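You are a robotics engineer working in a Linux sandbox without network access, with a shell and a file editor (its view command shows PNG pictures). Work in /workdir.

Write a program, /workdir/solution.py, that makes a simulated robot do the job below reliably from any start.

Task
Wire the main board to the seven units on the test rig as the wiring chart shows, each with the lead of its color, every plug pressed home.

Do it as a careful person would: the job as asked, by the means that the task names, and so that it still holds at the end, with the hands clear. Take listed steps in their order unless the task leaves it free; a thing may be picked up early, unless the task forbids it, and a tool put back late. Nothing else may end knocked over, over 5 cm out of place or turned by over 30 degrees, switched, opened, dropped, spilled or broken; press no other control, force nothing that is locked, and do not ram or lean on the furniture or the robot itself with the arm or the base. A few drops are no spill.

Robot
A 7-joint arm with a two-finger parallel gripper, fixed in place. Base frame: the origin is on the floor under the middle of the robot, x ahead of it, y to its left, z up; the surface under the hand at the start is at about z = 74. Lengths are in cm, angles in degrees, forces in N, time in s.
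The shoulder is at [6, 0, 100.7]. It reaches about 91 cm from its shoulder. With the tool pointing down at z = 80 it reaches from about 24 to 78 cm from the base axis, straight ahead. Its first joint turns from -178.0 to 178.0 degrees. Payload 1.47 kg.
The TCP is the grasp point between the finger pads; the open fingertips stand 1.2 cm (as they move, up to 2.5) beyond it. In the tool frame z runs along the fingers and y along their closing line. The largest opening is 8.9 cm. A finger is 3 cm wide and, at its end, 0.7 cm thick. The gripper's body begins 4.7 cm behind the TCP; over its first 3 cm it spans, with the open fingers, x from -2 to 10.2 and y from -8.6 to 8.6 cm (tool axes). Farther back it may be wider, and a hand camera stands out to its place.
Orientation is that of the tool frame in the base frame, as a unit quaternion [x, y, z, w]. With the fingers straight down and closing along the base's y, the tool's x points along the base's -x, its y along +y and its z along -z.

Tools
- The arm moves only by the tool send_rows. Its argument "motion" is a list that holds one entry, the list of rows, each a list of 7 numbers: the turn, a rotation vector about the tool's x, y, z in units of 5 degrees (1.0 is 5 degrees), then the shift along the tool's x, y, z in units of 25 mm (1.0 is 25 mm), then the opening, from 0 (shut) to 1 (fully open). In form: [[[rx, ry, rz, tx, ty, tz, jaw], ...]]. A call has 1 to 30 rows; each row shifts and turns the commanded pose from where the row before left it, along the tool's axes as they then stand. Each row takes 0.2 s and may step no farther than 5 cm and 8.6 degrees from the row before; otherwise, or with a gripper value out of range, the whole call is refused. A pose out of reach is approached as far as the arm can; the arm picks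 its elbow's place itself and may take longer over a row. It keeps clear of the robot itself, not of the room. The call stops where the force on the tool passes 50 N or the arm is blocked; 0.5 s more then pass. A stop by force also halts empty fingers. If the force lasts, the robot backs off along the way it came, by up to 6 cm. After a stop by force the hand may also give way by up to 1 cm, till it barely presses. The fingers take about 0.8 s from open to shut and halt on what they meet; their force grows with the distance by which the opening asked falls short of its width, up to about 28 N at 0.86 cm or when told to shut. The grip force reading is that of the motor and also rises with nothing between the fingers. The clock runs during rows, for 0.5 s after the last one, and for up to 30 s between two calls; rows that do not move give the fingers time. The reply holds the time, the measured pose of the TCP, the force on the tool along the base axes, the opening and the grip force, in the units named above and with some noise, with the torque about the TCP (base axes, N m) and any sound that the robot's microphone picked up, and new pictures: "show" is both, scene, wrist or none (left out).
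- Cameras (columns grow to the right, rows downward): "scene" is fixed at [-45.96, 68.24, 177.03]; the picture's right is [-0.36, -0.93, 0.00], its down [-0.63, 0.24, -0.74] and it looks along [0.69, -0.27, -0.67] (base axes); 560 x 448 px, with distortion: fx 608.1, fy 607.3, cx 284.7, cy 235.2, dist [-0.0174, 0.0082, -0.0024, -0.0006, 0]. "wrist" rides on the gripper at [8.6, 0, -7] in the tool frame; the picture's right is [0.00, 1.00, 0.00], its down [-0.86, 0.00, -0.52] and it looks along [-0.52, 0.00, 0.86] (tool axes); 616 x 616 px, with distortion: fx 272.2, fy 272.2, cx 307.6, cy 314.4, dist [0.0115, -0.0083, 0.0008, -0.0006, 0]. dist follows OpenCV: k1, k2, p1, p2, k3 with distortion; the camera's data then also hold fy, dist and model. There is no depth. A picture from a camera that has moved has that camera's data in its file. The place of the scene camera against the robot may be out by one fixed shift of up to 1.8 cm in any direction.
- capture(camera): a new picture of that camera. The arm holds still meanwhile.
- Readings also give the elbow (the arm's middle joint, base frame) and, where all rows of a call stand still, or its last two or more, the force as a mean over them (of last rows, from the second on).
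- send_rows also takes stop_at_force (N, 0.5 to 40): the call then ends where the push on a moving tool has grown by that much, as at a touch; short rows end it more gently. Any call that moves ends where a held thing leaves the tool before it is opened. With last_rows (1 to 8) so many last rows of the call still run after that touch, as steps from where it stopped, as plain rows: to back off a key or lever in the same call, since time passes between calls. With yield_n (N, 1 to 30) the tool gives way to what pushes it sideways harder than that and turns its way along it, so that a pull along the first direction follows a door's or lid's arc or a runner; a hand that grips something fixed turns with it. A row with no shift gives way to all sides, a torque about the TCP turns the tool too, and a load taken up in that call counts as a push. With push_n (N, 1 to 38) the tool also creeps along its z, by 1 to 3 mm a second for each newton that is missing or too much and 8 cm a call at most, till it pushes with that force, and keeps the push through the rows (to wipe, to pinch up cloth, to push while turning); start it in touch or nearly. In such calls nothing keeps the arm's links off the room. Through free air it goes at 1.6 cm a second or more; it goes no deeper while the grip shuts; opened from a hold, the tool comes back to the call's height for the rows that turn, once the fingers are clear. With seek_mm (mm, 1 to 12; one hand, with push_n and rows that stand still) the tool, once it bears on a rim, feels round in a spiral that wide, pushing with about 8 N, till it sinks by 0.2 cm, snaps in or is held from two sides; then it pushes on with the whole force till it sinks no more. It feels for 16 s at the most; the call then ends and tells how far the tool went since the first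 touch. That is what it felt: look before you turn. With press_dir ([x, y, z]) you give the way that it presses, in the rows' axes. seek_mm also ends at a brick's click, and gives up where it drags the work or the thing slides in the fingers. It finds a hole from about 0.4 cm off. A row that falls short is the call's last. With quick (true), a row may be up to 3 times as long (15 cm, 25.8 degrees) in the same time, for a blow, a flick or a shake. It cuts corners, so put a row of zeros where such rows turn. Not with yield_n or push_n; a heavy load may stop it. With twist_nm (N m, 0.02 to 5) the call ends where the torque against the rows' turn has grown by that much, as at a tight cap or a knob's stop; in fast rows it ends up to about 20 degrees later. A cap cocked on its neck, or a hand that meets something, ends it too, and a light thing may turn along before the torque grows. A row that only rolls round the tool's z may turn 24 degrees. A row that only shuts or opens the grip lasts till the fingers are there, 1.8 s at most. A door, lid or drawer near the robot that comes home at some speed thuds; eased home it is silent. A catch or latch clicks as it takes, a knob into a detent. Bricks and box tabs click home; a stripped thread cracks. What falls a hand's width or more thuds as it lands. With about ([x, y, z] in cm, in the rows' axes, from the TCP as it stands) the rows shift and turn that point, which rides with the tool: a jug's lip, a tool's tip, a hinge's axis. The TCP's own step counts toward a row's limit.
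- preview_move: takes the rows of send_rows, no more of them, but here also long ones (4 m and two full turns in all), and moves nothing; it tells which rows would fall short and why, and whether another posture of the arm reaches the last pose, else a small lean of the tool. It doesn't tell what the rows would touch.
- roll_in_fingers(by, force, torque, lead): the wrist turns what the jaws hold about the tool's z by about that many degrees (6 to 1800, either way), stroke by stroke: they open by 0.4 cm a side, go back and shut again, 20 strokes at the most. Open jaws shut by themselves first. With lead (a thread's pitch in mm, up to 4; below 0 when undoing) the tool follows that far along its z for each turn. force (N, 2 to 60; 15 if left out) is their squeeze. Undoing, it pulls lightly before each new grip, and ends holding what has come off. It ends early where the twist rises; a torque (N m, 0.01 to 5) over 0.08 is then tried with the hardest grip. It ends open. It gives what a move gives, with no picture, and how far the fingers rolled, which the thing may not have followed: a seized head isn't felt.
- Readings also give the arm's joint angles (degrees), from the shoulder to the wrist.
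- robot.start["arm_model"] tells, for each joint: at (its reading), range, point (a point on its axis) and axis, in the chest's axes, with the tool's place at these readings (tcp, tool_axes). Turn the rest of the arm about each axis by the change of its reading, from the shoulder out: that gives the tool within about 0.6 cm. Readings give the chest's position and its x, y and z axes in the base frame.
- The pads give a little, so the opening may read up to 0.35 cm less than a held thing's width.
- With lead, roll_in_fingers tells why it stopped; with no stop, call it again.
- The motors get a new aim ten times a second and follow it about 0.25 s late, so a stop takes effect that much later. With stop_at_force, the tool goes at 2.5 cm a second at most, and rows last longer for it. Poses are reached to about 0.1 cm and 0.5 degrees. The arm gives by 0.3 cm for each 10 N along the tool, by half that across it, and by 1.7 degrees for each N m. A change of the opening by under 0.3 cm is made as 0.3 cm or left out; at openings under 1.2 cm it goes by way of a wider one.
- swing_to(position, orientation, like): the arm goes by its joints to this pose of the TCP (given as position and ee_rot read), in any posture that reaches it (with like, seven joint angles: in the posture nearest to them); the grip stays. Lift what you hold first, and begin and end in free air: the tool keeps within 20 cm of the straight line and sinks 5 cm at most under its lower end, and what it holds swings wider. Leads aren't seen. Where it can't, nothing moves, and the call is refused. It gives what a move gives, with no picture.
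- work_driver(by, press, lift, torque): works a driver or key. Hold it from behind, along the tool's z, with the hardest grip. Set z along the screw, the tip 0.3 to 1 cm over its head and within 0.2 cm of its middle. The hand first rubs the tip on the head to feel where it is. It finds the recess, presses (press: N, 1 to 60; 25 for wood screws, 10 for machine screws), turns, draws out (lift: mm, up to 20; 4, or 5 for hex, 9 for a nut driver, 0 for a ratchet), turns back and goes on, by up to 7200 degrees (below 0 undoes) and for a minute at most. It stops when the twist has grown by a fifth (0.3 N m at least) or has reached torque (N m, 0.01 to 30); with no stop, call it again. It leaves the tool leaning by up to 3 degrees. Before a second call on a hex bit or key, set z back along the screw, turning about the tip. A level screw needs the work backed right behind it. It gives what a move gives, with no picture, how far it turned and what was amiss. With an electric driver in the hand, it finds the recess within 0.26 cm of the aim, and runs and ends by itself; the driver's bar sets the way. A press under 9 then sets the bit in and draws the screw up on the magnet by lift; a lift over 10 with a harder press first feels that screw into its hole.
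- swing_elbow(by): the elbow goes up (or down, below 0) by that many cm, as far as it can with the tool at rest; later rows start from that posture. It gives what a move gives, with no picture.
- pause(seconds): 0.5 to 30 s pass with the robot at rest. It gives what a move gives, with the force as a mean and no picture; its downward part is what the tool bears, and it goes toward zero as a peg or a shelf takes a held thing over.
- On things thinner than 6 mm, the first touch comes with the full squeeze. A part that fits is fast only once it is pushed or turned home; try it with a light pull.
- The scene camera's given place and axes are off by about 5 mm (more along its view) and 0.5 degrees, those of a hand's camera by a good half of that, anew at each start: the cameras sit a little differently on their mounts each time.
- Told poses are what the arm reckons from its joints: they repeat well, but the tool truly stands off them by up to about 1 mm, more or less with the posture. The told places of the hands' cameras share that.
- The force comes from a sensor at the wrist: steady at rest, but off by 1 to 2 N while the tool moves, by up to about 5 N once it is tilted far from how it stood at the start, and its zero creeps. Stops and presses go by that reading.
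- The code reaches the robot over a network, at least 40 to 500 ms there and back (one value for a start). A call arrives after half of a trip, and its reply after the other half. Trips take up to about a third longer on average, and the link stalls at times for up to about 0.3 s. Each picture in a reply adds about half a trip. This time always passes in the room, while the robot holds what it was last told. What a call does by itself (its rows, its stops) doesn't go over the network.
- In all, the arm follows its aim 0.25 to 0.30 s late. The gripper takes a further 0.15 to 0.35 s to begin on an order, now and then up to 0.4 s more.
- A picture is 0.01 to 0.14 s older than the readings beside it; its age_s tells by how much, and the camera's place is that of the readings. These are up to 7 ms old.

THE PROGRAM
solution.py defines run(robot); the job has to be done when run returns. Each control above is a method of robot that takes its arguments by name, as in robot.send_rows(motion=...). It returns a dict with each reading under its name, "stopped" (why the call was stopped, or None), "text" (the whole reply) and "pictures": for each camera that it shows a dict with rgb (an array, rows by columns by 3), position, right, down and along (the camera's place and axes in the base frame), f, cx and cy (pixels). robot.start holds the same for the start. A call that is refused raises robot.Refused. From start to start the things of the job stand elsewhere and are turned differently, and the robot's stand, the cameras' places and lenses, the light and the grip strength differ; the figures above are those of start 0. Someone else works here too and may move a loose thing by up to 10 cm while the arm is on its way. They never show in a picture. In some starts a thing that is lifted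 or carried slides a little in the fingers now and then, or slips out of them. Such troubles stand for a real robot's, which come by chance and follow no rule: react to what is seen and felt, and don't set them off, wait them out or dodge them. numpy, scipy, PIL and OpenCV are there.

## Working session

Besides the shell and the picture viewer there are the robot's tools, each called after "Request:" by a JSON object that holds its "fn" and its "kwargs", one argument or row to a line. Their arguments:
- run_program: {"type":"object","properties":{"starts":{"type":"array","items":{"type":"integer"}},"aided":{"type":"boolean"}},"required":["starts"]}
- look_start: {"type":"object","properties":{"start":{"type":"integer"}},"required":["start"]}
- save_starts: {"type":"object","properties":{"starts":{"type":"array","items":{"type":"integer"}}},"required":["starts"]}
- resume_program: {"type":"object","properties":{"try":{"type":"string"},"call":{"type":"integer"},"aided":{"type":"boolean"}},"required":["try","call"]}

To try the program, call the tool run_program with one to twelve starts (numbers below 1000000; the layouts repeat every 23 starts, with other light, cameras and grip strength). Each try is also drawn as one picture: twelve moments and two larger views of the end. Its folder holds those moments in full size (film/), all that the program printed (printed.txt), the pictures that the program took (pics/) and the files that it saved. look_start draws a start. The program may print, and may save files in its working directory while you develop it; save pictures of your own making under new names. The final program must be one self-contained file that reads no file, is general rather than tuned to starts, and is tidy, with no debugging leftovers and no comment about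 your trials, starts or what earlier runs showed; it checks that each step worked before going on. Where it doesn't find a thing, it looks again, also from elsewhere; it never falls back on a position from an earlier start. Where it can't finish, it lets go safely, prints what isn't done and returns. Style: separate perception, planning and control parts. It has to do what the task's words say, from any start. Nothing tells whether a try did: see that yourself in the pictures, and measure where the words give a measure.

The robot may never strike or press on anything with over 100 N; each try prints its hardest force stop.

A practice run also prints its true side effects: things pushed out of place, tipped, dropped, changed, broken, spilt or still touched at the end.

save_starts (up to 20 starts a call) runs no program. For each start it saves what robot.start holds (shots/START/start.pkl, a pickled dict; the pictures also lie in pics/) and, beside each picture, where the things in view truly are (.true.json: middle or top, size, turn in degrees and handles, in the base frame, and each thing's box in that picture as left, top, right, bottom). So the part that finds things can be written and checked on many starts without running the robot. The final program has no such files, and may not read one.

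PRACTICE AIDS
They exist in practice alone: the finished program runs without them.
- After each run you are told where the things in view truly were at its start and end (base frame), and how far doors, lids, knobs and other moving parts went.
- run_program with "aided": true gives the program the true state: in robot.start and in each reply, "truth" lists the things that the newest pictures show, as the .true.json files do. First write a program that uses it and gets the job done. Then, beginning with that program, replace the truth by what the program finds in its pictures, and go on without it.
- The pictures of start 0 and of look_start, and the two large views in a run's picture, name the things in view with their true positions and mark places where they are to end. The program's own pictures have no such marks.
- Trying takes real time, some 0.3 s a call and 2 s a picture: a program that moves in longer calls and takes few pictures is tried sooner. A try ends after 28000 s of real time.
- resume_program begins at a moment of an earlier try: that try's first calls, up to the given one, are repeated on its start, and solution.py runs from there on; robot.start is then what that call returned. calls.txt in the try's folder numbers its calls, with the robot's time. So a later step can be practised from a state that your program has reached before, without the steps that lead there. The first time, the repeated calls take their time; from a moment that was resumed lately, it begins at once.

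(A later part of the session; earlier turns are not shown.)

```bash
cd /workdir && cat src/e_job.py
```

```text
# ---------------------------------------------------------------- control: the job

# Places on the bench, in the rig's frame, over which loose leads are looked for.
SIDES, STRIP = ((-36, 6), (36, 6)), (0, -10)
SEARCH_SPOTS = SIDES + (STRIP, (-48, -8), (48, -8), (-44, 24), (44, 24))
# How a hand that has caught on a cord tries to get free: a heading in the rig's frame to step to, and a roll.
ESCAPES = ((-90, 0), (180, 0), (0, 35), (0, 0), (-90, -70), (180, 0), (-90, 35))
MOST_STEPS = 16
SWAY_TIME = 3.0     # seconds for a hanging lead to come to rest

Sighting = namedtuple("Sighting", "pose crowded")


class Record:
    """What is known of one lead."""

    def __init__(self):
        self.buried = 0.0       # how much of its cord lies under others
        self.steps = 0          # steps in all
        self.begin()

    def begin(self):
        """Starts afresh when one of its plugs has gone in or come out."""
        self.plugs = []         # sightings of its free plugs
        self.handled = None     # where the plug that was held last has been laid down
        self.tries = 0          # steps since then
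        self.laid = 0           # how many of these laid it down anew
        self.stuck = 0          # setbacks in a row


class Bench:
    """Looks at the bench and keeps what is known of it."""

    def __init__(self, arm, room, told_camera):
        self.arm, self.room = arm, room
        self.told_mount = self.mount = arm.pose.inverse() @ told_camera
        self.rig, self.gains, self.leads = None, 1.0, []
        self.seated = {}        # socket: the pose of the plug in it
        self.doubts = set()     # sockets whose plugs may have come loose
        self.pops = 0           # how many of the pops that were heard are accounted for
        self.records = {colour: Record() for colour in (*HUES, "white")}

    def look(self):
        picture = self.arm.picture()
        return View(picture, self.arm.pose @ self.mount, self.rig, self.gains)

    def view(self, target, distance, side=90, tilt=-10, rolls=(0,)):
        """A picture of a place in the rig's frame, from about the direction asked for."""
        facing = heading(self.rig.R[:, 0]) + side
        self.arm.reach_any([gaze(self.rig.out(target), distance + back, facing + aside, tilt + lean, above=15, roll=roll)]
                           for back in (0, 5) for aside in (0, 25, -25) for lean in (0, -12, 12) for roll in rolls)
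        return self.look()

    def find_rig(self, views):
        """Finds the rig and the chart roughly, in these views or else in new ones."""
        for bearing in (0, 40, -40, None):
            self.rig, score = max([(locate_board(view)) for view in views] + [(None, 0)], key=lambda item: item[1])
            if score > 0.3:
                break
            if bearing is None:
                raise Setback("the main board was not found")
            self.arm.reach_any([[gaze(above(45 * level(bearing), 0), 48, bearing, -10)]])
            views = [View(self.arm.picture(camera)) for camera in ("wrist", "scene")]
        furnish(self.room, self.rig)
        chart, score = max((locate_chart(view, self.rig) for view in views), key=lambda item: item[1])
        if score > 0.65:
            put_chart(self.room, chart, 3.0)
        else:
            self.room.put("chart", self.rig.at([0, 14, 0]).turned([1, 0, 0], 60), [-32, 0, -12], [32, 34, 0])

    def survey(self, views, aside):
        """Measures the rig, the camera's mount and the arm, and reads the chart; `aside` shifts the viewpoints."""
        self.find_rig(views)
        top = self.view([aside, 3, 3.7], 24, tilt=-12 + aside)
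        views, stances = [top], [self.arm.stance]
        self.rig, score = align_row(top, self.rig)
        if score < 0.4:
            raise Setback("the board's sockets were not found")
        front, front_stance = self.view([aside, 22, 13], 36 - abs(aside) / 2, tilt=-35), self.arm.stance
        for side in (0, -90, 180):
            with contextlib.suppress(Setback):
                views.append(self.view([0, 3, 3.7], 22, side + 3 * aside, 25))
                stances.append(self.arm.stance)
        model = self.arm.planner.kinematics
        rig, mount, offsets, slots, agreeing = calibrate(views, stances, model, self.rig, self.told_mount)
        if agreeing < 3:
            raise Setback("the views of the sockets disagree")
        self.rig, self.mount, self.arm.offsets = rig, mount, offsets
        furnish(self.room, self.rig)
        front.camera, self.gains = model.true_pose(front_stance, offsets) @ mount, colour_gains(views, self.rig)
        chart, score = locate_chart(front, self.rig)
        wiring, sureness = read_chart(front, chart, top, self.rig)
        if score < 0.55 or sureness < 0.2:
            raise Setback("the chart could not be read")
        put_chart(self.room, chart, 0.3)
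        self.leads = [Lead(colour, FLAT_BODY if slots[board] + slots[COUNT + place] > 0 else ROUND_BODY, board, COUNT + place)
                      for board, (colour, place) in enumerate(wiring)]

    def in_the_open(self, place, view):
        """Whether a place is on the bench, off the rig, and not hidden from this view."""
        along, away, _ = self.rig.into(place)
        sight = place + np.linspace(0, 1, 40)[:, None] * (view.camera.p - place)
        return abs(along) < 64 and -26 < away < 42 and self.room.box_gap(sight).min() > 0

    def ends(self, lead):
        """The sockets in which the lead's plugs are seated."""
        return [socket for socket in (lead.board, lead.unit) if socket in self.seated]

    def loose(self, but=None):
        return [lead for lead in self.leads if not self.ends(lead) and lead is not but]

    def scan(self, spot):
        """Updates what is known of the loose leads round a place on the bench.

        A plug that doesn't show is kept in mind if it is far off, or if its lead's other plug lies unmoved."""
        view = self.view([*spot, 0], 39, tilt=-18)
        for lead in self.loose():
            record, others = self.records[lead.colour], self.loose(but=lead)
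            seen = lying_plugs(view, lead, self.in_the_open)
            gaps = [min((np.linalg.norm(plug.pose.p - pose.p) for pose in seen), default=np.inf) for plug in record.plugs]
            unseen = [plug for plug, gap in zip(record.plugs, gaps)
                      if gap > 11 and (min(gaps) < 1 or np.linalg.norm(self.rig.into(plug.pose.p)[:2] - spot) > 22)]
            record.plugs = ([Sighting(pose, crowded(view, pose, others)) for pose in seen] + unseen)[:2]
            if len(seen) == 2:
                record.buried = buried_length(view, lead, seen, others)

    def search(self, lead):
        """Looks for a loose lead anew: where it was last seen, all over the bench, and on the rig."""
        record = self.records[lead.colour]
        last = [self.rig.into(plug.pose.p)[:2] for plug in record.plugs]
        spots = sorted(SEARCH_SPOTS, key=lambda spot: np.linalg.norm(np.mean(last, axis=0) - spot) if last else spot != STRIP)
        record.plugs, record.buried = [], 0.0
        for count, spot in enumerate(dict.fromkeys([spots[0], STRIP] + spots)):
            with contextlib.suppress(Setback):
                self.scan(spot)
            if len(record.plugs) >= (2 if count < 3 else 1):
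                return
        for along in (0, -14, 14):
            with contextlib.suppress(Setback):
                plug = self.inspect(lead, self.rig.out([along, 4, 3]), heading(-self.rig.R[:, 1]), lambda point: True)
                if plug is not None:
                    return record.plugs.append(Sighting(plug, False))
        raise Setback(f"the {lead.colour} lead was not found")

    def inspect(self, lead, place, side, allowed):
        """The exact pose of the lead's plug near a place, from two close views; None if there is none."""
        def possible(point, view):
            return allowed(point) and (on_rig(self.rig, point) or self.in_the_open(point, view))

        for _ in range(3):
            way = self.arm.reach_any(stereo_ways(place, side))
            views = [self.look()]
            self.arm.move(way[1:])
            views.append(self.look())
            found = standing_plugs(views, lead, possible)
            if not found:
                side += 50
            elif np.linalg.norm(found[0].p - place) < 8:
                return found[0]
            else:
                place = found[0].p
        return None

    def loose_plug(self, lead, seen):
        """The exact pose of a loose lead's plug that was seen from afar; it may have been moved since."""
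        side = heading(seen.R[:, 2]) + 30 * (self.records[lead.colour].tries % 3)
        plug = self.inspect(lead, seen.p, side, lambda point: np.linalg.norm(point - seen.p) < 12)
        if plug is None:
            raise Setback(f"the {lead.colour} plug is not where it was")
        return plug

    def free_plug(self, lead, socket):
        """The exact pose of the free plug of a lead that is seated in this socket; None if it isn't found."""
        record, anchor = self.records[lead.colour], self.seated[socket]
        along = self.rig.into(anchor.p)[0]
        outward = np.sign(anchor.R[:, 0] @ self.rig.R[:, 0] + 0.3 * np.sign(along + 1))
        spots = [(along - 14 * outward, -13, 1), (along + 12 * outward, -13, 1), (along - 9, 3, 3), (along + 9, 3, 3)]
        for place in [plug.pose.p for plug in record.plugs[:1]] + list(self.rig.out(spots)):
            with contextlib.suppress(Setback):
                plug = self.inspect(lead, place, heading(place - anchor.p) + 40 * (record.tries % 3),
                                    lambda point: 2.5 < np.linalg.norm(point - anchor.p) < 32)
                if plug is not None:
                    record.plugs = [Sighting(plug, False)]
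                    return plug
        record.plugs = []
        return None

    def clutter(self, lead, free):
        """The room in detail round a free plug: with other leads' loose plugs and, if it stands on end, its cord's arch."""
        room = in_detail(self.room, self.rig)
        for socket in self.ends(lead) if dip_of(free) > 53 else ():
            room.put("arch", Pose(free.p, axes(UP, self.seated[socket].p - free.p)), [7, -4, 0], [14, 4, 10])
        for other in self.loose(but=lead):
            for index, plug in enumerate(self.records[other.colour].plugs):
                put_plug(room, (other.colour, index), other, plug.pose)
        return room

    def tail(self, lead, plug):
        """Where a loose lead's other plug is."""
        others = [other.pose.p for other in self.records[lead.colour].plugs if np.linalg.norm(other.pose.p - plug.p) > 11]
        return others[0] if others else plug.out([0, 0, -28])

    def enter(self, lead, socket, plug):
        self.seated[socket] = plug
        put_plug(self.room, socket, lead, plug)
        if len(self.ends(lead)) == 2:
            put_arch(self.arm.planner.arches, self.rig, lead)
        self.records[lead.colour].begin()

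    def strike(self, lead, socket):
        del self.seated[socket], self.room.boxes[socket]
        self.records[lead.colour].begin()

    def strain(self, place):
        """A cord has been pulled at near this place, which may have levered the board's plugs there up."""
        self.doubts |= {socket for socket in range(COUNT) if abs(self.rig.into(place)[0] - SOCKETS[socket, 0]) < 6}

    def unexplained_pops(self):
        return self.arm.sounds.count("pop") - self.pops

    def check(self):
        """Looks at the seated plugs and strikes off those that have come out.

        One that shows poorly is in doubt, and so are the least clear ones if more were heard to pop than are missing."""
        views = []
        for along, distance, tilt in ((-12, 26, -12), (0, 26, -12), (12, 26, -12), (8, 27, -42), (-8, 27, -42)):
            with contextlib.suppress(Setback):
                views.append(self.view([along, 3.5, 4], distance, tilt=tilt, rolls=(0, 90, -90)))
        if len(views) < 2:
            raise Setback("the plugs could not be checked")
        mouths = [(index, slot) for view in views for index, _, slot in spot_mouths(view, self.rig, 0.2)]
        scores = sorted(((presence(views, lead, socket, self.seated[socket], mouths), socket, lead)
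                         for lead in self.leads for socket in self.ends(lead)), key=lambda item: item[0])
        for rank, (score, socket, lead) in enumerate(scores):
            if score < -1.5:
                self.strike(lead, socket)
            elif score < (0.45 if rank < self.unexplained_pops() else -0.2):
                self.doubts.add(socket)
        self.pops += self.unexplained_pops()


class Hand:
    """Takes, carries, plugs in and lets go of one plug at a time."""

    def __init__(self, arm, bench):
        self.arm, self.bench = arm, bench
        self.grip = None        # while a plug is in the fingers
        self.trail = []         # the tool's poses since it took the plug off the bench

    def plans(self, lead, plug, manner, ways_for):
        """Grips on a plug, each with a whole tool path that the arm can follow, the safest first."""
        candidates = grips(lead, plug, manner, self.bench.clutter(lead, plug))[:10]
        for reserve, grip in itertools.product((1.5, 0.4), candidates):
            tool = grip.plug @ grip.hold
            if not len(self.arm.planner.starts(self.arm.q, [tool.moved(8 * UP), tool], reserve)):
                continue
            for way in itertools.islice(ways_for(grip), 5):
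                path = [tool.moved(8 * UP), tool] + tool_path(grip, way)
                if len(self.arm.planner.starts(self.arm.q, [raised(tool)] + path, reserve)):
                    yield grip, path, reserve

    def take(self, lead, plug, manner, ways_for):
        """Takes a free plug in a grip and posture that suit one of the ways; tells whether there are any."""
        for grip, path, reserve in itertools.islice(self.plans(lead, plug, manner, ways_for), 4):
            self.arm.opening = grip.opening
            if self.arm.reach(path, reserve):
                self.grasp(lead, grip)
                return True
        return False

    def grasp(self, lead, grip):
        """Closes in on a free plug, following it if it has shifted, and shuts the fingers on it."""
        def followed():
            seen = follow_plug(self.bench.look(), lead, grip.plug, grip.width)
            if on_rig(self.bench.rig, grip.plug.p):
                return grip
            if seen is None:
                raise Setback(f"the {lead.colour} plug is not where it was")
            return grip._replace(plug=seen)

        self.arm.move([(grip.plug @ grip.hold).moved(2.4 * UP)], step=2.0)
        grip = followed()
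        if self.arm.feel(grip.plug @ grip.hold, 0.5, 8):
            raise Setback(f"something is in the way of the {lead.colour} plug")
        grip = followed()
        offset = (grip.plug @ grip.hold).inverse() @ self.arm.pose
        if np.linalg.norm(offset.p) > 0.2 or angle_between(offset.R, np.eye(3)) > 6:
< truncated lines 290-304 >
...h)
                return self.confirm(lead, grip, 0.7)
        raise Setback(f"the arm finds no grip on the seated {lead.colour} plug")

    def confirm(self, lead, grip, tolerance):
        """Makes sure that the fingers have shut on the plug as meant."""
        if not -0.17 < self.arm.width - grip.width < tolerance:
            raise Setback(f"the fingers did not close squarely on the {lead.colour} plug")
        self.grip = squared(grip, self.arm.pose)

    def carry(self, ways):
        """Takes the held plug along a way that the arm can follow, to just over its end, and returns that end."""
        ways = list(ways)
        for reserve, way in itertools.product((0.0, -1.5), ways):
            path = tool_path(self.grip, way)
            if self.arm.can_follow(path, reserve):
                poses = subdivide(self.arm.pose, path[:len(way) - 1], 2.2, 7.0)
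                hanging = max((count for count, pose in enumerate(poses, 1)
                               if (pose @ self.grip.hold.inverse()).p[2] > BENCH_Z + HANG_HEIGHT - 0.5), default=0)
                try:
                    if hanging:
                        self.arm.move(poses[:hanging])
                        self.arm.wait(SWAY_TIME)
                    self.arm.move(poses[hanging:])
                finally:
                    if self.trail:
                        self.trail += poses[:np.argmin([apart(pose, self.arm.pose) for pose in poses]) + 1]
                if not self.holding():
                    raise Setback("the plug slipped from the fingers")
                return way[-1]
        raise Setback("the arm finds no way on with the plug")

    def holding(self):
        return self.grip is not None and self.arm.width > self.grip.width - 0.25

    def peck(self, seat, tool):
        """Tries the held plug's pin on the socket till it sinks in; tells whether it snapped home."""
        tip, clear = self.grip.hold.into(PIN_TIP), UP * (self.arm.pose.p[2] - tool.p[2])
        rocks = rocking(seat, self.grip, self.bench.room)
        for offset in pecks():
            aim = tool.moved(seat.R[:, :2] @ offset)
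            self.arm.move([self.arm.pose.moved(UP * (aim.p + clear - self.arm.pose.p)), aim.moved(clear)])
            heard = len(self.arm.sounds)
            sunk, left = self.arm.press(tip, aim.out(tip), seat.R[:, 0], rocks)
            if "snap" in self.arm.sounds[heard:]:
                return True
            if left < -0.2 or left + sunk < 0.3 or not self.holding():
                raise Setback("the plug has given way in the fingers")
            if sunk > 0.3:
                return False
        raise Setback("the plug did not go into its socket")

    def insert(self, seat):
        """Puts the held plug into its socket, till it is heard to snap home.

        One that is in but not home is drawn out again, and its pin sweeps away any cord that lies under it."""
        arm, tool, room = self.arm, pressing_pose(seat, self.grip), in_detail(self.bench.room, self.bench.rig)
        over = tool.moved(UP * (PIN_LENGTH + 1.0))
        for again in (False, True, True):
            if again:
                arm.move([arm.pose.moved(UP * (over.p - arm.pose.p)), over], step=0.4)
            else:
                arm.move([*winding(seat, self.grip, room, np.linspace(8.0, 2.0, 21)), over], step=2.5)
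            arm.feel(tool.moved(UP * 0.3), 0.16, 3)
            touch = max(arm.pose.p[2] - tool.p[2], PIN_LENGTH - 0.1)
            arm.move([tool.moved(UP * (touch + 0.3))])
            if again:
                arm.move([*winding(seat, self.grip, room, touch + np.r_[np.full(9, 0.22), np.linspace(0.5, 1.5, 8)]),
                          tool.moved(UP * (touch + 0.3))], step=1.0)
            if self.peck(seat, tool):
                return
        raise Setback("the plug did not go home")

    def press_again(self, lead, socket):
        """Feels for a plug in its socket and pushes it home; one that isn't there is struck off."""
        try:
            self.take_seated(lead, socket, lambda grip: [[grip.plug]])
        except Setback:
            if self.arm.width < lead.body[0]:
                self.bench.strike(lead, socket)
            raise
        seat = self.grip.plug
        self.arm.press(self.grip.hold.into(PIN_TIP), seat.out(PIN_TIP) - 0.2 * UP, seat.R[:, 0], (), aligned=True)
        self.let_go()

    def let_go(self):
        """Leaves a plug that stands upright."""
        self.arm.jaws(self.arm.width + 0.8)
        self.grip, self.trail = None, []
        self.draw_back()
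        self.arm.rise()

    def among_cords(self):
        tool = self.arm.pose
        return bool(self.bench.seated) and on_rig(self.bench.rig, tool.p) and tool.p[2] < BENCH_Z + 14 and tool.R[2, 2] < -0.6

    def draw_back(self, height=CORD_HEIGHT):
        """Draws the hand out from among the cords. Where it catches on one, it eases off and steps aside."""
        arm = self.arm
        arm.move([arm.pose.at([0, 0, -4])], step=1.5)
        lowest = arm.pose
        for count, (side, roll) in enumerate(ESCAPES):
            if not arm.feel(withdrawal(arm.pose, height)[0], 0.3, 3.5):
                break
            if count:
                self.bench.strain(lowest.p)
            aside = self.bench.rig.R @ level(side)
            arm.move([arm.pose.at([0, 0, np.clip(arm.pose.p[2] - lowest.p[2], 0.5, 3)])], step=1.0)
            if arm.feel(arm.pose.moved(4 * aside).turned(UP, roll), 0.3, 3.5):
                arm.move([arm.pose.moved(-0.8 * aside)])

    def set_down(self, tool):
        """Lowers the held plug onto the bench, lets go and lifts the hand."""
        self.arm.feel(tool, 0.5, 4)
        self.arm.jaws(self.arm.width + 1.6)
        self.grip, self.trail = None, []
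        self.arm.move([self.arm.pose.moved(3 * UP), raised(self.arm.pose.moved(3 * UP))], step=3.0)

    def recover(self):
        """After a setback: a held plug goes back where it came from, and the hand goes up."""
        with contextlib.suppress(Setback):
            if self.holding() and self.trail:
                if len(self.trail) > 1:
                    self.arm.move([self.arm.pose.moved(2 * UP)], step=1.0)
                    if self.among_cords():
                        self.draw_back(min(CORD_HEIGHT, self.trail[-1].p[2] - BENCH_Z))
                    self.arm.move(self.trail[:0:-1])
                return self.set_down(self.trail[0])
        with contextlib.suppress(Setback):
            if self.holding() and self.arm.pose.p[2] > BENCH_Z + 10:
                self.arm.feel(Pose(above(self.arm.pose.p, 3), self.arm.pose.R), 0.5, 4)
        with contextlib.suppress(Setback):
            if self.arm.opening < self.arm.width:
                self.arm.jaws(max(self.arm.width + 1.0, 2.4))
            self.grip, self.trail = None, []
            self.arm.move([self.arm.pose.moved(1.5 * UP)], step=1.0)
            if self.among_cords():
                self.draw_back()
            self.arm.rise()


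class Job:
    """Surveys the rig and connects the leads one by one."""

    def __init__(self, robot):
        self.start_views = [View(robot.start["pictures"][camera]) for camera in ("wrist", "scene")]
        self.room = Room()
        self.arm = Arm(robot, self.room)
        self.bench = Bench(self.arm, self.room, self.start_views[0].camera)
        self.hand = Hand(self.arm, self.bench)

    def plug_in(self, lead, socket, ways_for):
        grip = self.hand.grip
        if grip.width > 1.5 and self.arm.width > grip.width + 0.08:
            raise Setback(f"the flat {lead.colour} plug sits askew in the fingers")
        seat = self.hand.carry(ways_for(grip))
        self.hand.insert(seat)
        self.bench.enter(lead, socket, seat)
        self.hand.let_go()

    def lay_down(self, lead, ways_for):
        """Lays the held plug down in front of the rig, from where it is easy to take."""
        record, end = self.bench.records[lead.colour], self.hand.carry(ways_for(self.hand.grip))
        self.hand.set_down(end @ self.hand.grip.hold)
        record.plugs, record.handled, record.laid = [Sighting(end, False)], end.p, record.laid + 1

    def connect_board(self, lead):
        """Plugs a loose lead into the board, or lays it out first where neither plug can go there directly."""
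        bench, record = self.bench, self.bench.records[lead.colour]
        if record.tries or not record.plugs:
            bench.search(lead)

        def lifted(grip):
            return hoist(bench.rig, grip.plug, bench.tail(lead, grip.plug))

        def to_board(grip):
            return ways_to_board(bench.rig, lead, grip, lifted(grip), self.room, record.laid < 2)

        def to_bench(grip):
            return ways_to_bench(bench.rig, lead, grip, lifted(grip))

        def drawback(plug):
            """A cord keeps a curl behind the plug that it has hung from, so that plug should not become its tail."""
            return -plug.R[:, 2] @ plug.p if record.handled is None else np.linalg.norm(plug.p - record.handled)

        rounds = (record.tries - bool(record.laid)) // 2
        plugs = sorted(record.plugs, key=lambda plug: (plug.crowded, (-1) ** rounds * drawback(plug.pose)))
        options = [(plug, to_plug_in(plug.pose, record.stuck), to_board) for plug in plugs
                   if (plug.crowded and not record.laid) == (record.stuck % 3 == 2)]
        options += [(plug, to_carry(plug.crowded), to_bench) for plug in plugs]
        for plug, manner, ways_for in options:
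            if any(self.hand.plans(lead, plug.pose, manner, ways_for)):
                if self.hand.take(lead, bench.loose_plug(lead, plug.pose), manner, ways_for):
                    return self.plug_in(lead, lead.board, to_board) if ways_for is to_board else self.lay_down(lead, to_bench)
        raise Setback(f"no plug of the {lead.colour} lead can be taken")

    def connect_other_end(self, lead, anchor):
        """Takes a half-connected lead's free plug to its socket, or else to a better place, or else starts over."""
        bench, record = self.bench, self.bench.records[lead.colour]
        socket = lead.board + lead.unit - anchor

        def across(grip):
            return ways_across(bench.rig, lead, grip, anchor, socket, self.room, record.laid < 3)

        def aside(grip):
            return ways_aside(bench.rig, lead, grip, anchor)

        plug = bench.free_plug(lead, anchor) if record.tries % 10 < 9 else None
        if plug is not None:
            if record.stuck % 3 < 2 and self.hand.take(lead, plug, to_plug_in(plug, record.stuck), across):
                return self.plug_in(lead, socket, across)
            if self.hand.take(lead, plug, to_carry(record.tries % 2), aside):
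                return self.lay_down(lead, aside)
        if record.stuck < 2 and record.tries < 9:
            raise Setback(f"the free {lead.colour} plug cannot be taken")
        self.start_over(lead, anchor)

    def start_over(self, lead, socket):
        """Pulls a half-connected lead out again and lays it out in front of the rig."""
        def to_bench(grip):
            return ways_to_bench(self.bench.rig, lead, grip, hoist(self.bench.rig, grip.plug, grip.plug.p))

        self.hand.take_seated(lead, socket, to_bench)
        self.bench.strike(lead, socket)
        self.bench.pops += 1
        self.lay_down(lead, to_bench)

    def next_lead(self):
        """A half-connected lead comes first. The hand needs free sockets on the outer side of a flat plug, so these
        go next, from the middle of the board's row to one end and then to the other. The round ones fill the row up."""
        bench = self.bench

        def order(lead):
            record, offset = bench.records[lead.colour], lead.board - COUNT // 2
            in_front = any(abs(bench.rig.into(plug.pose.p)[0]) < 17 for plug in record.plugs)
            hindered = record.buried > 0.25 or all(plug.crowded for plug in record.plugs)
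            flat = lead.body is FLAT_BODY
            return (not bench.ends(lead), record.tries // 6, not flat, flat and offset < 0,
                    abs(offset) if flat else 0 if in_front else 1 + abs(offset) + 0.8 * hindered)

        return min((lead for lead in self.unfinished() if bench.records[lead.colour].steps < MOST_STEPS),
                   key=order, default=None)

    def unfinished(self):
        return [lead for lead in self.bench.leads if len(self.bench.ends(lead)) < 2]

    @contextlib.contextmanager
    def attempt(self, subject):
        """Runs a step; after a setback the hand lets go safely."""
        try:
            yield
        except (Setback, np.linalg.LinAlgError) as setback:
            print(f"{subject}: {setback}")
            self.hand.recover()

    def secure(self, look):
        """Checks the seated plugs, if asked to `look`, and pushes those that are in doubt home again.

        Tells whether they were all seen to be in."""
        bench, seen = self.bench, False
        with self.attempt("check"):
            if look:
                bench.check()
                seen = True
        doubts, bench.doubts = bench.doubts.intersection(bench.seated), set()
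        for lead in bench.leads:
            for socket in doubts.intersection(bench.ends(lead)):
                with self.attempt(f"{lead.colour} lead"):
                    self.hand.press_again(lead, socket)
        return seen and not doubts

    def connect_all(self):
        bench, stale = self.bench, set(SIDES)
        while (lead := self.next_lead()) is not None:
            record, ends = bench.records[lead.colour], bench.ends(lead)
            if stale and not ends:
                with self.attempt("bench"):
                    bench.scan(stale.pop())
                continue
            places = [bench.rig.into(plug.pose.p)[0] for plug in record.plugs] if not ends else []
            stale |= {side for side in SIDES if any(abs(along - side[0]) < 18 for along in places)}
            laid = record.laid
            with self.attempt(f"{lead.colour} lead"):
                self.connect_other_end(lead, ends[0]) if ends else self.connect_board(lead)
            record.steps += 1
            if ends == bench.ends(lead):
                record.tries += 1
                record.stuck = record.stuck + 1 if record.laid == laid else 0
            self.secure(look=bench.unexplained_pops() > 0)

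    def work(self):
        for aside in (0, 5, -5, 9):
            with self.attempt("rig"):
                self.bench.survey(self.start_views if aside in (0, 5) else [], aside)
                break
        else:
            return print("Not done: no lead is connected.")
        for _ in range(3):
            self.connect_all()
            if self.secure(look=True) and self.next_lead() is None:
                break
        for lead in self.unfinished():
            print(f"Not done: the {lead.colour} lead from J{lead.board + 1}.")


def run(robot):
    Job(robot).work()
```

```bash
cd /workdir && sed -n 283,308p src/e_job.py; cat src/d_arm.py; cat src/c_kin.py
```

```text
        self.arm.move([(grip.plug @ grip.hold).moved(2.4 * UP)], step=2.0)
        grip = followed()
        if self.arm.feel(grip.plug @ grip.hold, 0.5, 8):
            raise Setback(f"something is in the way of the {lead.colour} plug")
        grip = followed()
        offset = (grip.plug @ grip.hold).inverse() @ self.arm.pose
        if np.linalg.norm(offset.p) > 0.2 or angle_between(offset.R, np.eye(3)) > 6:
            self.arm.move([grip.plug @ grip.hold])
        self.arm.jaws(0)
        self.confirm(lead, grip, 0.22)
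        self.trail = [self.arm.pose]

    def take_seated(self, lead, socket, ways_for):
        """Takes hold of a plug in its socket, in a grip and posture that suit one of the ways."""
        for grip in seated_grips(self.bench.rig, lead, socket, self.bench.room):
            tool, self.arm.opening = grip.plug @ grip.hold, grip.opening
            if any(self.arm.reach([tool.at([0, 0, -6]), tool] + tool_path(grip, way)) for way in ways_for(grip)):
                if self.arm.feel(tool, 0.5, 8):
                    self.draw_back()
                    self.arm.rise()
                    continue
                self.arm.clasp(grip.width)
                return self.confirm(lead, grip, 0.7)
        raise Setback(f"the arm finds no grip on the seated {lead.colour} plug")

    def confirm(self, lead, grip, tolerance):


# ---------------------------------------------------------------- control: the arm


class Setback(Exception):
    """A step did not go as planned; the caller looks again and retries."""


class Arm:
    """Sends moves to the robot and keeps its latest readings."""

    FULL_OPENING = 8.9
    # Pushes in N: a pin that has not begun to sink has missed; a plug is home; no push is harder.
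    TRIAL_PUSH, HOME_PUSH, HARDEST_PUSH = 16.0, 20.0, 30.0

    def __init__(self, robot, room):
        self.robot = robot
        self.planner = Planner(Kinematics(robot.start), room)
        self.opening = robot.start["width"]
        self.offsets = np.zeros(7)
        self.sounds = ""
        self.note(robot.start)

    def note(self, reply):
        self.q = np.array(reply["joint angles"], float)
        self.stance = Stance(self.q, Pose(np.array(reply["position"], float), Rotation.from_quat(reply["ee_rot"]).as_matrix()))
        self.pose = self.planner.kinematics.true_pose(self.stance, self.offsets)
        self.width = reply["width"]
        self.sounds += str(reply.get("heard") or "")
        return reply

    def motion(self, steps):
        """The rows for steps that are each given in the tool's frame."""
        jaw = float(np.clip(self.opening / self.FULL_OPENING, 0, 1))
        return [[[*(np.degrees(rotvec(step.R)) / 5).tolist(), *(step.p / 2.5).tolist(), jaw] for step in steps]]

    def steps(self, poses):
        return [first.inverse() @ second for first, second in zip([self.pose] + poses, poses)]

    def send(self, steps, **options):
        """Runs one call; returns its reply. Only a touch that was asked for may end it early."""
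        reply = self.note(self.robot.send_rows(motion=self.motion(steps), **options))
        if reply["stopped"] and not options:
            raise Setback(f"the arm was stopped: {reply['stopped']}")
        return reply

    def move(self, waypoints, step=4.5):
        """Goes through the waypoints in straight lines."""
        poses = subdivide(self.pose, waypoints, step, 8.0)
        for first in range(0, len(poses), 30):
            part = poses[first:first + 30]
            reply = self.send(self.steps(part))
            if apart(self.pose, part[-1]) > (0.3 if "out of reach" in reply["text"] else 2.5):
                raise Setback("the arm fell short of its aim")

    def feel(self, goal, step, force):
        """Goes slowly toward a pose till the tool touches something; tells whether it did."""
        poses = subdivide(self.pose, [goal], step, 4.0)
        return any(self.send(self.steps(poses[first:first + 30]), stop_at_force=force)["stopped"]
                   for first in range(0, len(poses), 30))

    def can_follow(self, waypoints, reserve=0.0):
        """Whether the arm gets along the waypoints as it stands, by the planner's and by the robot's own reckoning."""
        return (self.planner.follow(self.q[None], self.pose, waypoints)[0] >= reserve
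                and "would fall short" not in self.robot.preview_move(motion=self.motion(self.steps(waypoints[:30])))["text"])

    def nudge(self, shift, rock=0.0):
        """Shifts the commanded pose, which differs from the true one under load, and turns it about the tool's y.

        Returns the force felt then."""
        reply = self.send([Pose(self.pose.R.T @ shift, turn([0, 1, 0], rock))] + [STILL] * 3)
        return np.array(reply.get("mean force", reply["ft_force"]), float)

    def wait(self, seconds):
        self.note(self.robot.pause(seconds=seconds))

    def jaws(self, opening):
        self.opening = opening
        self.send([STILL] * 2)

    def clasp(self, width):
        """Shuts the fingers little by little on something that is fixed, while the hand gives way to it."""
        rest = self.nudge(np.zeros(3))
        for self.opening in (*np.arange(self.width - 0.35, width - 0.7, -0.35), 0):
            reply = self.send([STILL] * 4, yield_n=3)
            if reply["stopped"] or np.linalg.norm(reply["ft_force"] - rest) > 15:
                raise Setback("something is in the way of the fingers")

    def picture(self, camera="wrist"):
        """A picture, taken once the arm has come to rest."""
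        self.wait(0.5)
        reply = self.robot.capture(camera=camera)
        self.sounds += str(reply.get("heard") or "")
        return reply["pictures"][camera]

    def press(self, tip, aim, toward, rocks, aligned=False):
        """Pushes a held plug's pin (`tip`, in the tool frame) down toward `aim`, step by step, and eases off again.

        Sideways forces are given way to, except along `toward` until the pin is in, since the plug could buckle in
        the fingers that way. A plug that sticks is turned by the `rocks`. A pin that may miss its socket, not being
        known to be `aligned`, is not pushed hard till it sinks. Returns how far it sank after the first touch, and how
        high over `aim` it ended."""
        start, commanded, force = self.pose.p, np.zeros(3), np.zeros(3)
        rest, heard, touch, sunk, rocks = self.nudge(np.zeros(3)), len(self.sounds), None, 0.0, list(rocks)
        while commanded[2] > -4 and self.pose.out(tip)[2] > aim[2] - 0.6:
            home = "snap" in self.sounds[heard:]
            if force[2] >= (self.HOME_PUSH if home else self.HARDEST_PUSH if aligned or sunk > 0.07 else self.TRIAL_PUSH):
                break
            rock = rocks.pop(0) if rocks and force[2] > self.HOME_PUSH else 0.0
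            step = 0.02 * force * [1, 1, 0] - (self.pose.R @ (turn([0, 1, 0], rock) @ tip - tip) if rock else 0.25 * UP)
            if sunk < 0.3 and not home:
                step -= toward * (toward @ (0.02 * force + 0.8 * (self.pose.out(tip) - aim)))
            commanded += step
            force = self.nudge(step, rock) - rest
            if touch is None and force[2] > 2.5:
                touch = self.pose.out(tip)[2]
            sunk = 0.0 if touch is None else touch - self.pose.out(tip)[2]
        left = self.pose.out(tip)[2] - aim[2]
        self.nudge(self.pose.p - start - commanded)
        return sunk, left

    def rise(self):
        """Goes up to the height for travel; a stretched arm draws in on the way."""
        top, inward = raised(self.pose), -6 * unit(self.pose.p * [1, 1, 0])
        if top.p[2] > self.pose.p[2] + 1:
            self.move([top if self.planner.follow(self.q[None], self.pose, [top])[0] > -2 else top.moved(inward)])

    def swing(self, posture):
        position, R = self.planner.kinematics.forward(posture[None])[:2]
        reply = self.note(self.robot.swing_to(position=position[0].tolist(), like=posture.tolist(),
                                              orientation=Rotation.from_matrix(R[0]).as_quat().tolist()))
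        if reply["stopped"]:
            raise Setback(f"the arm was stopped: {reply['stopped']}")

    def reach(self, way, reserve=0.5):
        """Brings the tool to a way's first pose, in a posture that suits the rest; tells whether there is one."""
        turning, onward = angle_between(way[0].R, self.pose.R), way[1:] + [raised(way[-1])]
        near = np.linalg.norm(way[0].p - self.pose.p) < 16 and turning < 70
        lead_in = [way[0]] if near else [raised(self.pose), raised(way[0]), way[0]]
        if turning < 110 and self.planner.spares_cords(self.pose, lead_in) and self.can_follow(lead_in + onward, 2.0):
            self.move(lead_in)
            return True
        for posture in self.planner.starts(self.q, [raised(way[0]), way[0]] + onward, reserve)[:4]:
            self.rise()
            try:
                stops = self.planner.swings(self.q, posture)
                for stop in stops:
                    self.swing(stop)
            except self.robot.Refused:
                continue
            if stops and self.can_follow([way[0]] + onward):
                self.move([way[0]])
                return True
        return False

    def reach_any(self, ways):
        """Goes to the start of the first of these ways that is clear and that the arm can follow, and returns it."""
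        for way in ways:
            if min(room.hand_gap(pose, 3.0) for pose in way for room in (self.planner.room, self.planner.arches)) > 2:
                if self.reach(way):
                    return way
        raise Setback("the arm finds no pose from which to look")

# ---------------------------------------------------------------- planning: the arm

# Spheres that cover wrist, gripper body and camera, in the tool frame: x, y, z, radius.
HAND = np.array([[0, 0, -25, 4.2], [0, 0, -20, 4.0], [0, 0, -15, 4.0], [0, 2.3, -10.5, 3.2], [0, -2.3, -10.5, 3.2],
                 [0, 3.4, -6.3, 2.2], [0, -3.4, -6.3, 2.2], [0, 0, -6.5, 2.2], [9.0, 0, -7.8, 2.2], [6.0, 0, -10.0, 1.2]])
# Spheres that cover one finger; y counts outward from its pad.
FINGER = np.array([[x, 0.35, z, 0.35] for x in (-1.2, -0.4, 0.4, 1.2) for z in (2.15, 1.3, 0.4)] +
                  [[x, y, z, r] for x in (-0.8, 0.8) for y, z, r in ((0.7, -0.8, 0.7), (1.0, -2.2, 0.9), (2.0, -3.8, 1.3))])
FINGER_REACH, FINGER_WIDTH = 2.45, 3.0
SHOULDER = np.array([6.0, 0.0, 100.7])
MAST = np.array([-8.0, 21.5])       # where a post rises from the robot's stand

Stance = namedtuple("Stance", "q tool")     # the joint angles and the tool's pose, as the arm tells them


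class Kinematics:
    """The arm's model; every method works on a batch of postures (degrees)."""

    def __init__(self, start):
        model = start["arm_model"]
        chest = Pose(np.array(start["chest position"], float), np.array(start["chest axes"], float).T)
        self.zero = np.array(model["at"], float)
        self.low, self.high = np.array(model["range"], float).T
        self.points = chest.out(model["point"])
        self.axes = unit(np.array(model["axis"], float) @ chest.R.T)
        self.cross = np.array([np.cross(np.eye(3), axis) for axis in self.axes])
        self.tool = Pose(chest.out(model["tcp"]),
                         from_rotvec(rotvec(chest.R @ np.array(model["tool_axes"], float).T)))

    def forward(self, q):
        """Tool positions and rotations, and each joint's point and axis."""
        count = len(q)
        angles = np.radians(q - self.zero)[:, :, None, None]
        joints = np.eye(3) + np.sin(angles) * self.cross + (1 - np.cos(angles)) * (self.cross @ self.cross)
        R, shift = np.tile(np.eye(3), (count, 1, 1)), np.zeros((count, 3))
        points, directions = np.empty((count, 7, 3)), np.empty((count, 7, 3))
        for i in range(7):
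            points[:, i], directions[:, i] = R @ self.points[i] + shift, R @ self.axes[i]
            R = R @ joints[:, i]
            shift = points[:, i] - R @ self.points[i]
        return R @ self.tool.p + shift, R @ self.tool.R, points, directions

    def true_pose(self, stance, offsets):
        """Where the tool is in a stance if the joints truly stand so many degrees beyond their readings."""
        told, true = map(Pose, *self.forward(np.array([stance.q, stance.q + offsets]))[:2])
        return true @ told.inverse() @ stance.tool

    def inverse(self, pose, q, rounds):
        """Least joint motion from q to the pose, as the arm itself resolves it; also the miss in cm."""
        for remaining in range(rounds, -1, -1):
            p, R, points, directions = self.forward(q)
            error = np.hstack([(pose.p - p) / 30, rotvec(pose.R @ R.transpose(0, 2, 1))])
            if not remaining:
                return q, 30 * np.linalg.norm(error, axis=1)
            Jt = np.concatenate([np.cross(directions, p[:, None] - points) / 30, directions], axis=2)
            step = (Jt @ np.linalg.solve(Jt.transpose(0, 2, 1) @ Jt + 1e-3 * np.eye(6), error[..., None]))[..., 0]
            step *= np.minimum(1, 0.4 / (np.abs(step).max(axis=1, keepdims=True) + 1e-9))
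            q = np.clip(q + np.degrees(step), self.low, self.high)

    def postures(self, pose, near):
        """A spread of distinct postures that reach the pose."""
        bearing = heading(pose.p - self.points[0])
        seeds = [near] + [[wrap(bearing - swivel * side), side * (20 + 0.5 * abs(swivel)), swivel * side, 100,
                           roll, pitch, spin]
                          for swivel in (-60, -30, 0, 30, 60) for side in (1, -1)
                          for roll, pitch in ((0, 70), (80, 70), (-80, 70), (150, 30), (-150, 30))
                          for spin in (-110, 0, 110)]
        q, miss = self.inverse(pose, np.array(seeds, float), 22)
        kept = []
        for posture in q[miss < 0.05]:
            if all(np.abs(posture - other).max() > 12 for other in kept):
                kept.append(posture)
        return np.array(kept).reshape(-1, 7)

    def spheres(self, q):
        """Centres and radii of spheres that cover elbow, forearm, wrist and hand."""
        p, R, points, a = self.forward(q)
        elbow, wrist = points[:, 3], points[:, 5]
        links = [(elbow, 5.5), (elbow - 6 * a[:, 3], 5.5), (wrist - 25 * a[:, 4], 5.0),
                 (wrist - 25 * a[:, 4] - 6 * a[:, 3], 5.0), (wrist - 17 * a[:, 4], 4.8),
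                 (wrist - 9 * a[:, 4] - 3 * a[:, 5], 4.5), (wrist + a[:, 5], 4.0), (wrist - 4.5 * a[:, 5], 4.2)]
        hand = p[:, None] + HAND[:, :3] @ R.transpose(0, 2, 1)
        return (np.concatenate([np.stack([c for c, _ in links], axis=1), hand], axis=1),
                np.r_[[r for _, r in links], HAND[:, 3]])

    def self_clearance(self, centres, radii):
        """The gap between the arm's outer parts and its own column, stand and upper arm."""
        shoulder, outer, size = self.points[0], centres[:, 6:], radii[6:]
        nearest = shoulder + UP * np.clip(outer[..., 2:] - shoulder[2], -100, 0)
        column = np.linalg.norm(outer - nearest, axis=2) - size - 9.0
        limb = centres[:, :1] - shoulder
        share = np.clip(((outer - shoulder) * limb).sum(2) / (limb ** 2).sum(2), 0, 1)
        upper = np.linalg.norm(outer - shoulder - share[..., None] * limb, axis=2) - size - 7.5
        hand = np.linalg.norm(centres[:, 11:, None] - centres[:, None, 2:6], axis=3) - radii[11:, None] - radii[2:6]
        mast = np.linalg.norm(centres[..., :2] - MAST, axis=2) - radii - 4.5
        return np.minimum.reduce([np.minimum(column, upper).min(axis=1), mast.min(axis=1), hand.min(axis=(1, 2)) + 1.0])


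class Room:
    """What the arm must keep off: the bench top and a set of boxes."""

    def __init__(self, boxes=()):
        self.boxes = dict(boxes)

    def put(self, name, frame, low, high):
        low, high = np.array(low, float), np.array(high, float)
        self.boxes[name] = (Pose(frame.out((low + high) / 2), frame.R), (high - low) / 2)

    def box_gap(self, points):
        gap = np.full(points.shape[:-1], np.inf)
        for frame, half in self.boxes.values():
            beyond = np.abs(frame.into(points)) - half
            gap = np.minimum(gap, np.linalg.norm(np.maximum(beyond, 0), axis=-1) + np.minimum(beyond.max(axis=-1), 0))
        return gap

    def gap(self, points):
        return np.minimum(points[..., 2] - BENCH_Z, self.box_gap(points))

    def hand_gap(self, tool, opening=None):
        """The clearance of the hand at this pose; with an opening, that of its fingers too."""
        spheres = HAND + [0, 0, 0, 0.2]
        if opening is not None:
            finger = FINGER + [0, opening / 2, 0, 0]
            spheres = np.vstack([spheres, finger, finger * [1, -1, 1, 1]])
        return float((self.gap(tool.out(spheres[:, :3])) - spheres[:, 3]).min())

    def plugs(self):
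        """The room with only the seated plugs in it, which go by their sockets' numbers."""
        return Room({name: box for name, box in self.boxes.items() if name in range(len(SOCKETS))})


class Planner:
    """Chooses postures in which a tool path stays reachable and clear, and ways to get into them."""

    def __init__(self, kinematics, room):
        self.kinematics, self.room = kinematics, room
        self.arches = Room()    # where connected cords stand; only a hand that plugs in may go there
        self.random = np.random.default_rng(0)

    def margin(self, q):
        """The smallest reserve of each posture, in cm or what counts as much; below 0 is unsafe."""
        model = self.kinematics
        centres, radii = model.spheres(q)
        gaps = self.room.gap(centres) - radii
        hand = gaps[:, -len(HAND):].min(axis=1)
        limits = np.minimum(q - model.low, model.high - q).min(axis=1)
        return np.minimum.reduce([gaps[:, :-len(HAND)].min(axis=1) - 2.0, np.where(hand < 0, hand - 2, np.inf),
                                  model.self_clearance(centres, radii) - 2.0, (limits - 2) / 3, (q[:, 3] - 25) / 4])

    def follow(self, q, start, waypoints):
        """The margins when the tool goes along the waypoints from each of the postures q."""
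        worst, q = np.full(len(q), np.inf), q.copy()
        for pose in subdivide(start, waypoints, 4.0, 10.0):
            live = worst >= -2
            if not live.any():
                break
            before = q[live]
            q[live], miss = self.kinematics.inverse(pose, before, 3)
            jump = np.abs(q[live] - before).max(axis=1)
            worst[live] = np.minimum.reduce([worst[live], self.margin(q[live]), np.where(miss > 0.3, -9, np.inf),
                                             (50 - jump) / 5])
        return worst

    def spares_cords(self, start, waypoints):
        """Whether the hand keeps off the cords' arches on its way, as far as the way's ends allow."""
        gaps = [self.arches.hand_gap(pose, 3.0) for pose in [start] + subdivide(start, waypoints, 4.0, 15.0)]
        return min(gaps) > min(1.0, gaps[0], gaps[-1]) - 0.5

    def starts(self, now, waypoints, reserve):
        """Postures at the first waypoint from which the rest can be followed, the best first."""
        q = self.kinematics.postures(waypoints[0], now)
        if not len(q):
            return q
        margins = np.minimum(self.margin(q), self.follow(q, waypoints[0], waypoints[1:]))
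        elbow = self.kinematics.forward(q)[2][:, 3, 2] - self.kinematics.points[0, 2]
        worth = np.minimum(margins, 3.0) + np.minimum(elbow, 20) / 12 - np.abs(q - now).max(axis=1) / 100
        return q[[index for index in np.argsort(-worth) if margins[index] >= reserve]]

    def swing_margin(self, starts, goals):
        """The margins of straight joint moves, which must stay high and near the straight line."""
        shares = np.linspace(0, 1, 15)[:, None, None]
        q = (starts + shares * (goals - starts)).reshape(-1, 7)
        tips = self.kinematics.forward(q)[0].reshape(len(shares), -1, 3)
        astray = np.linalg.norm(tips - tips[0] - shares * (tips[-1] - tips[0]), axis=2)
        sunk = np.minimum(tips[0, :, 2], tips[-1, :, 2]) - tips[..., 2]
        centres, radii = self.kinematics.spheres(q)
        low = (np.minimum(self.room.gap(centres) - 4, self.arches.gap(centres) - 1) - radii).min(axis=1)
        margins = np.array([np.minimum(self.margin(q), low).reshape(len(shares), -1),
                            self.room.gap(tips) - 8, self.arches.gap(tips) - 4, 16 - astray, 3.5 - sunk])
        return (margins[:, 1:] - np.minimum(margins[:, :1], 0) * (1.5 - 1.5 * shares[1:, 0])).min(axis=(0, 1))

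    def swings(self, now, goal):
        """Postures to swing through in order to reach the goal; empty if no safe way is found."""
        if self.swing_margin(now[None], goal[None])[0] >= 0:
            return [goal]
        for stops, spread in ((1, 15), (1, 35), (2, 20), (2, 40)):
            shares = np.linspace(0, 1, stops + 2)[:, None, None]
            chains = now + shares * (goal - now) + np.zeros((1, 300, 7))
            chains[1:-1] += self.random.normal(0, spread, (1, 300, 7)) + self.random.normal(0, 8, (stops, 300, 7))
            safe = np.minimum.reduce([self.swing_margin(a, b) for a, b in zip(chains, chains[1:])]) >= 0
            safe &= (chains[1:-1, :, 3] < 145).all(axis=0)
            if safe.any():
                lengths = np.abs(np.diff(chains, axis=0)).max(axis=2).sum(axis=0)
                return list(chains[1:, np.argmin(np.where(safe, lengths, np.inf))])
        return []
```

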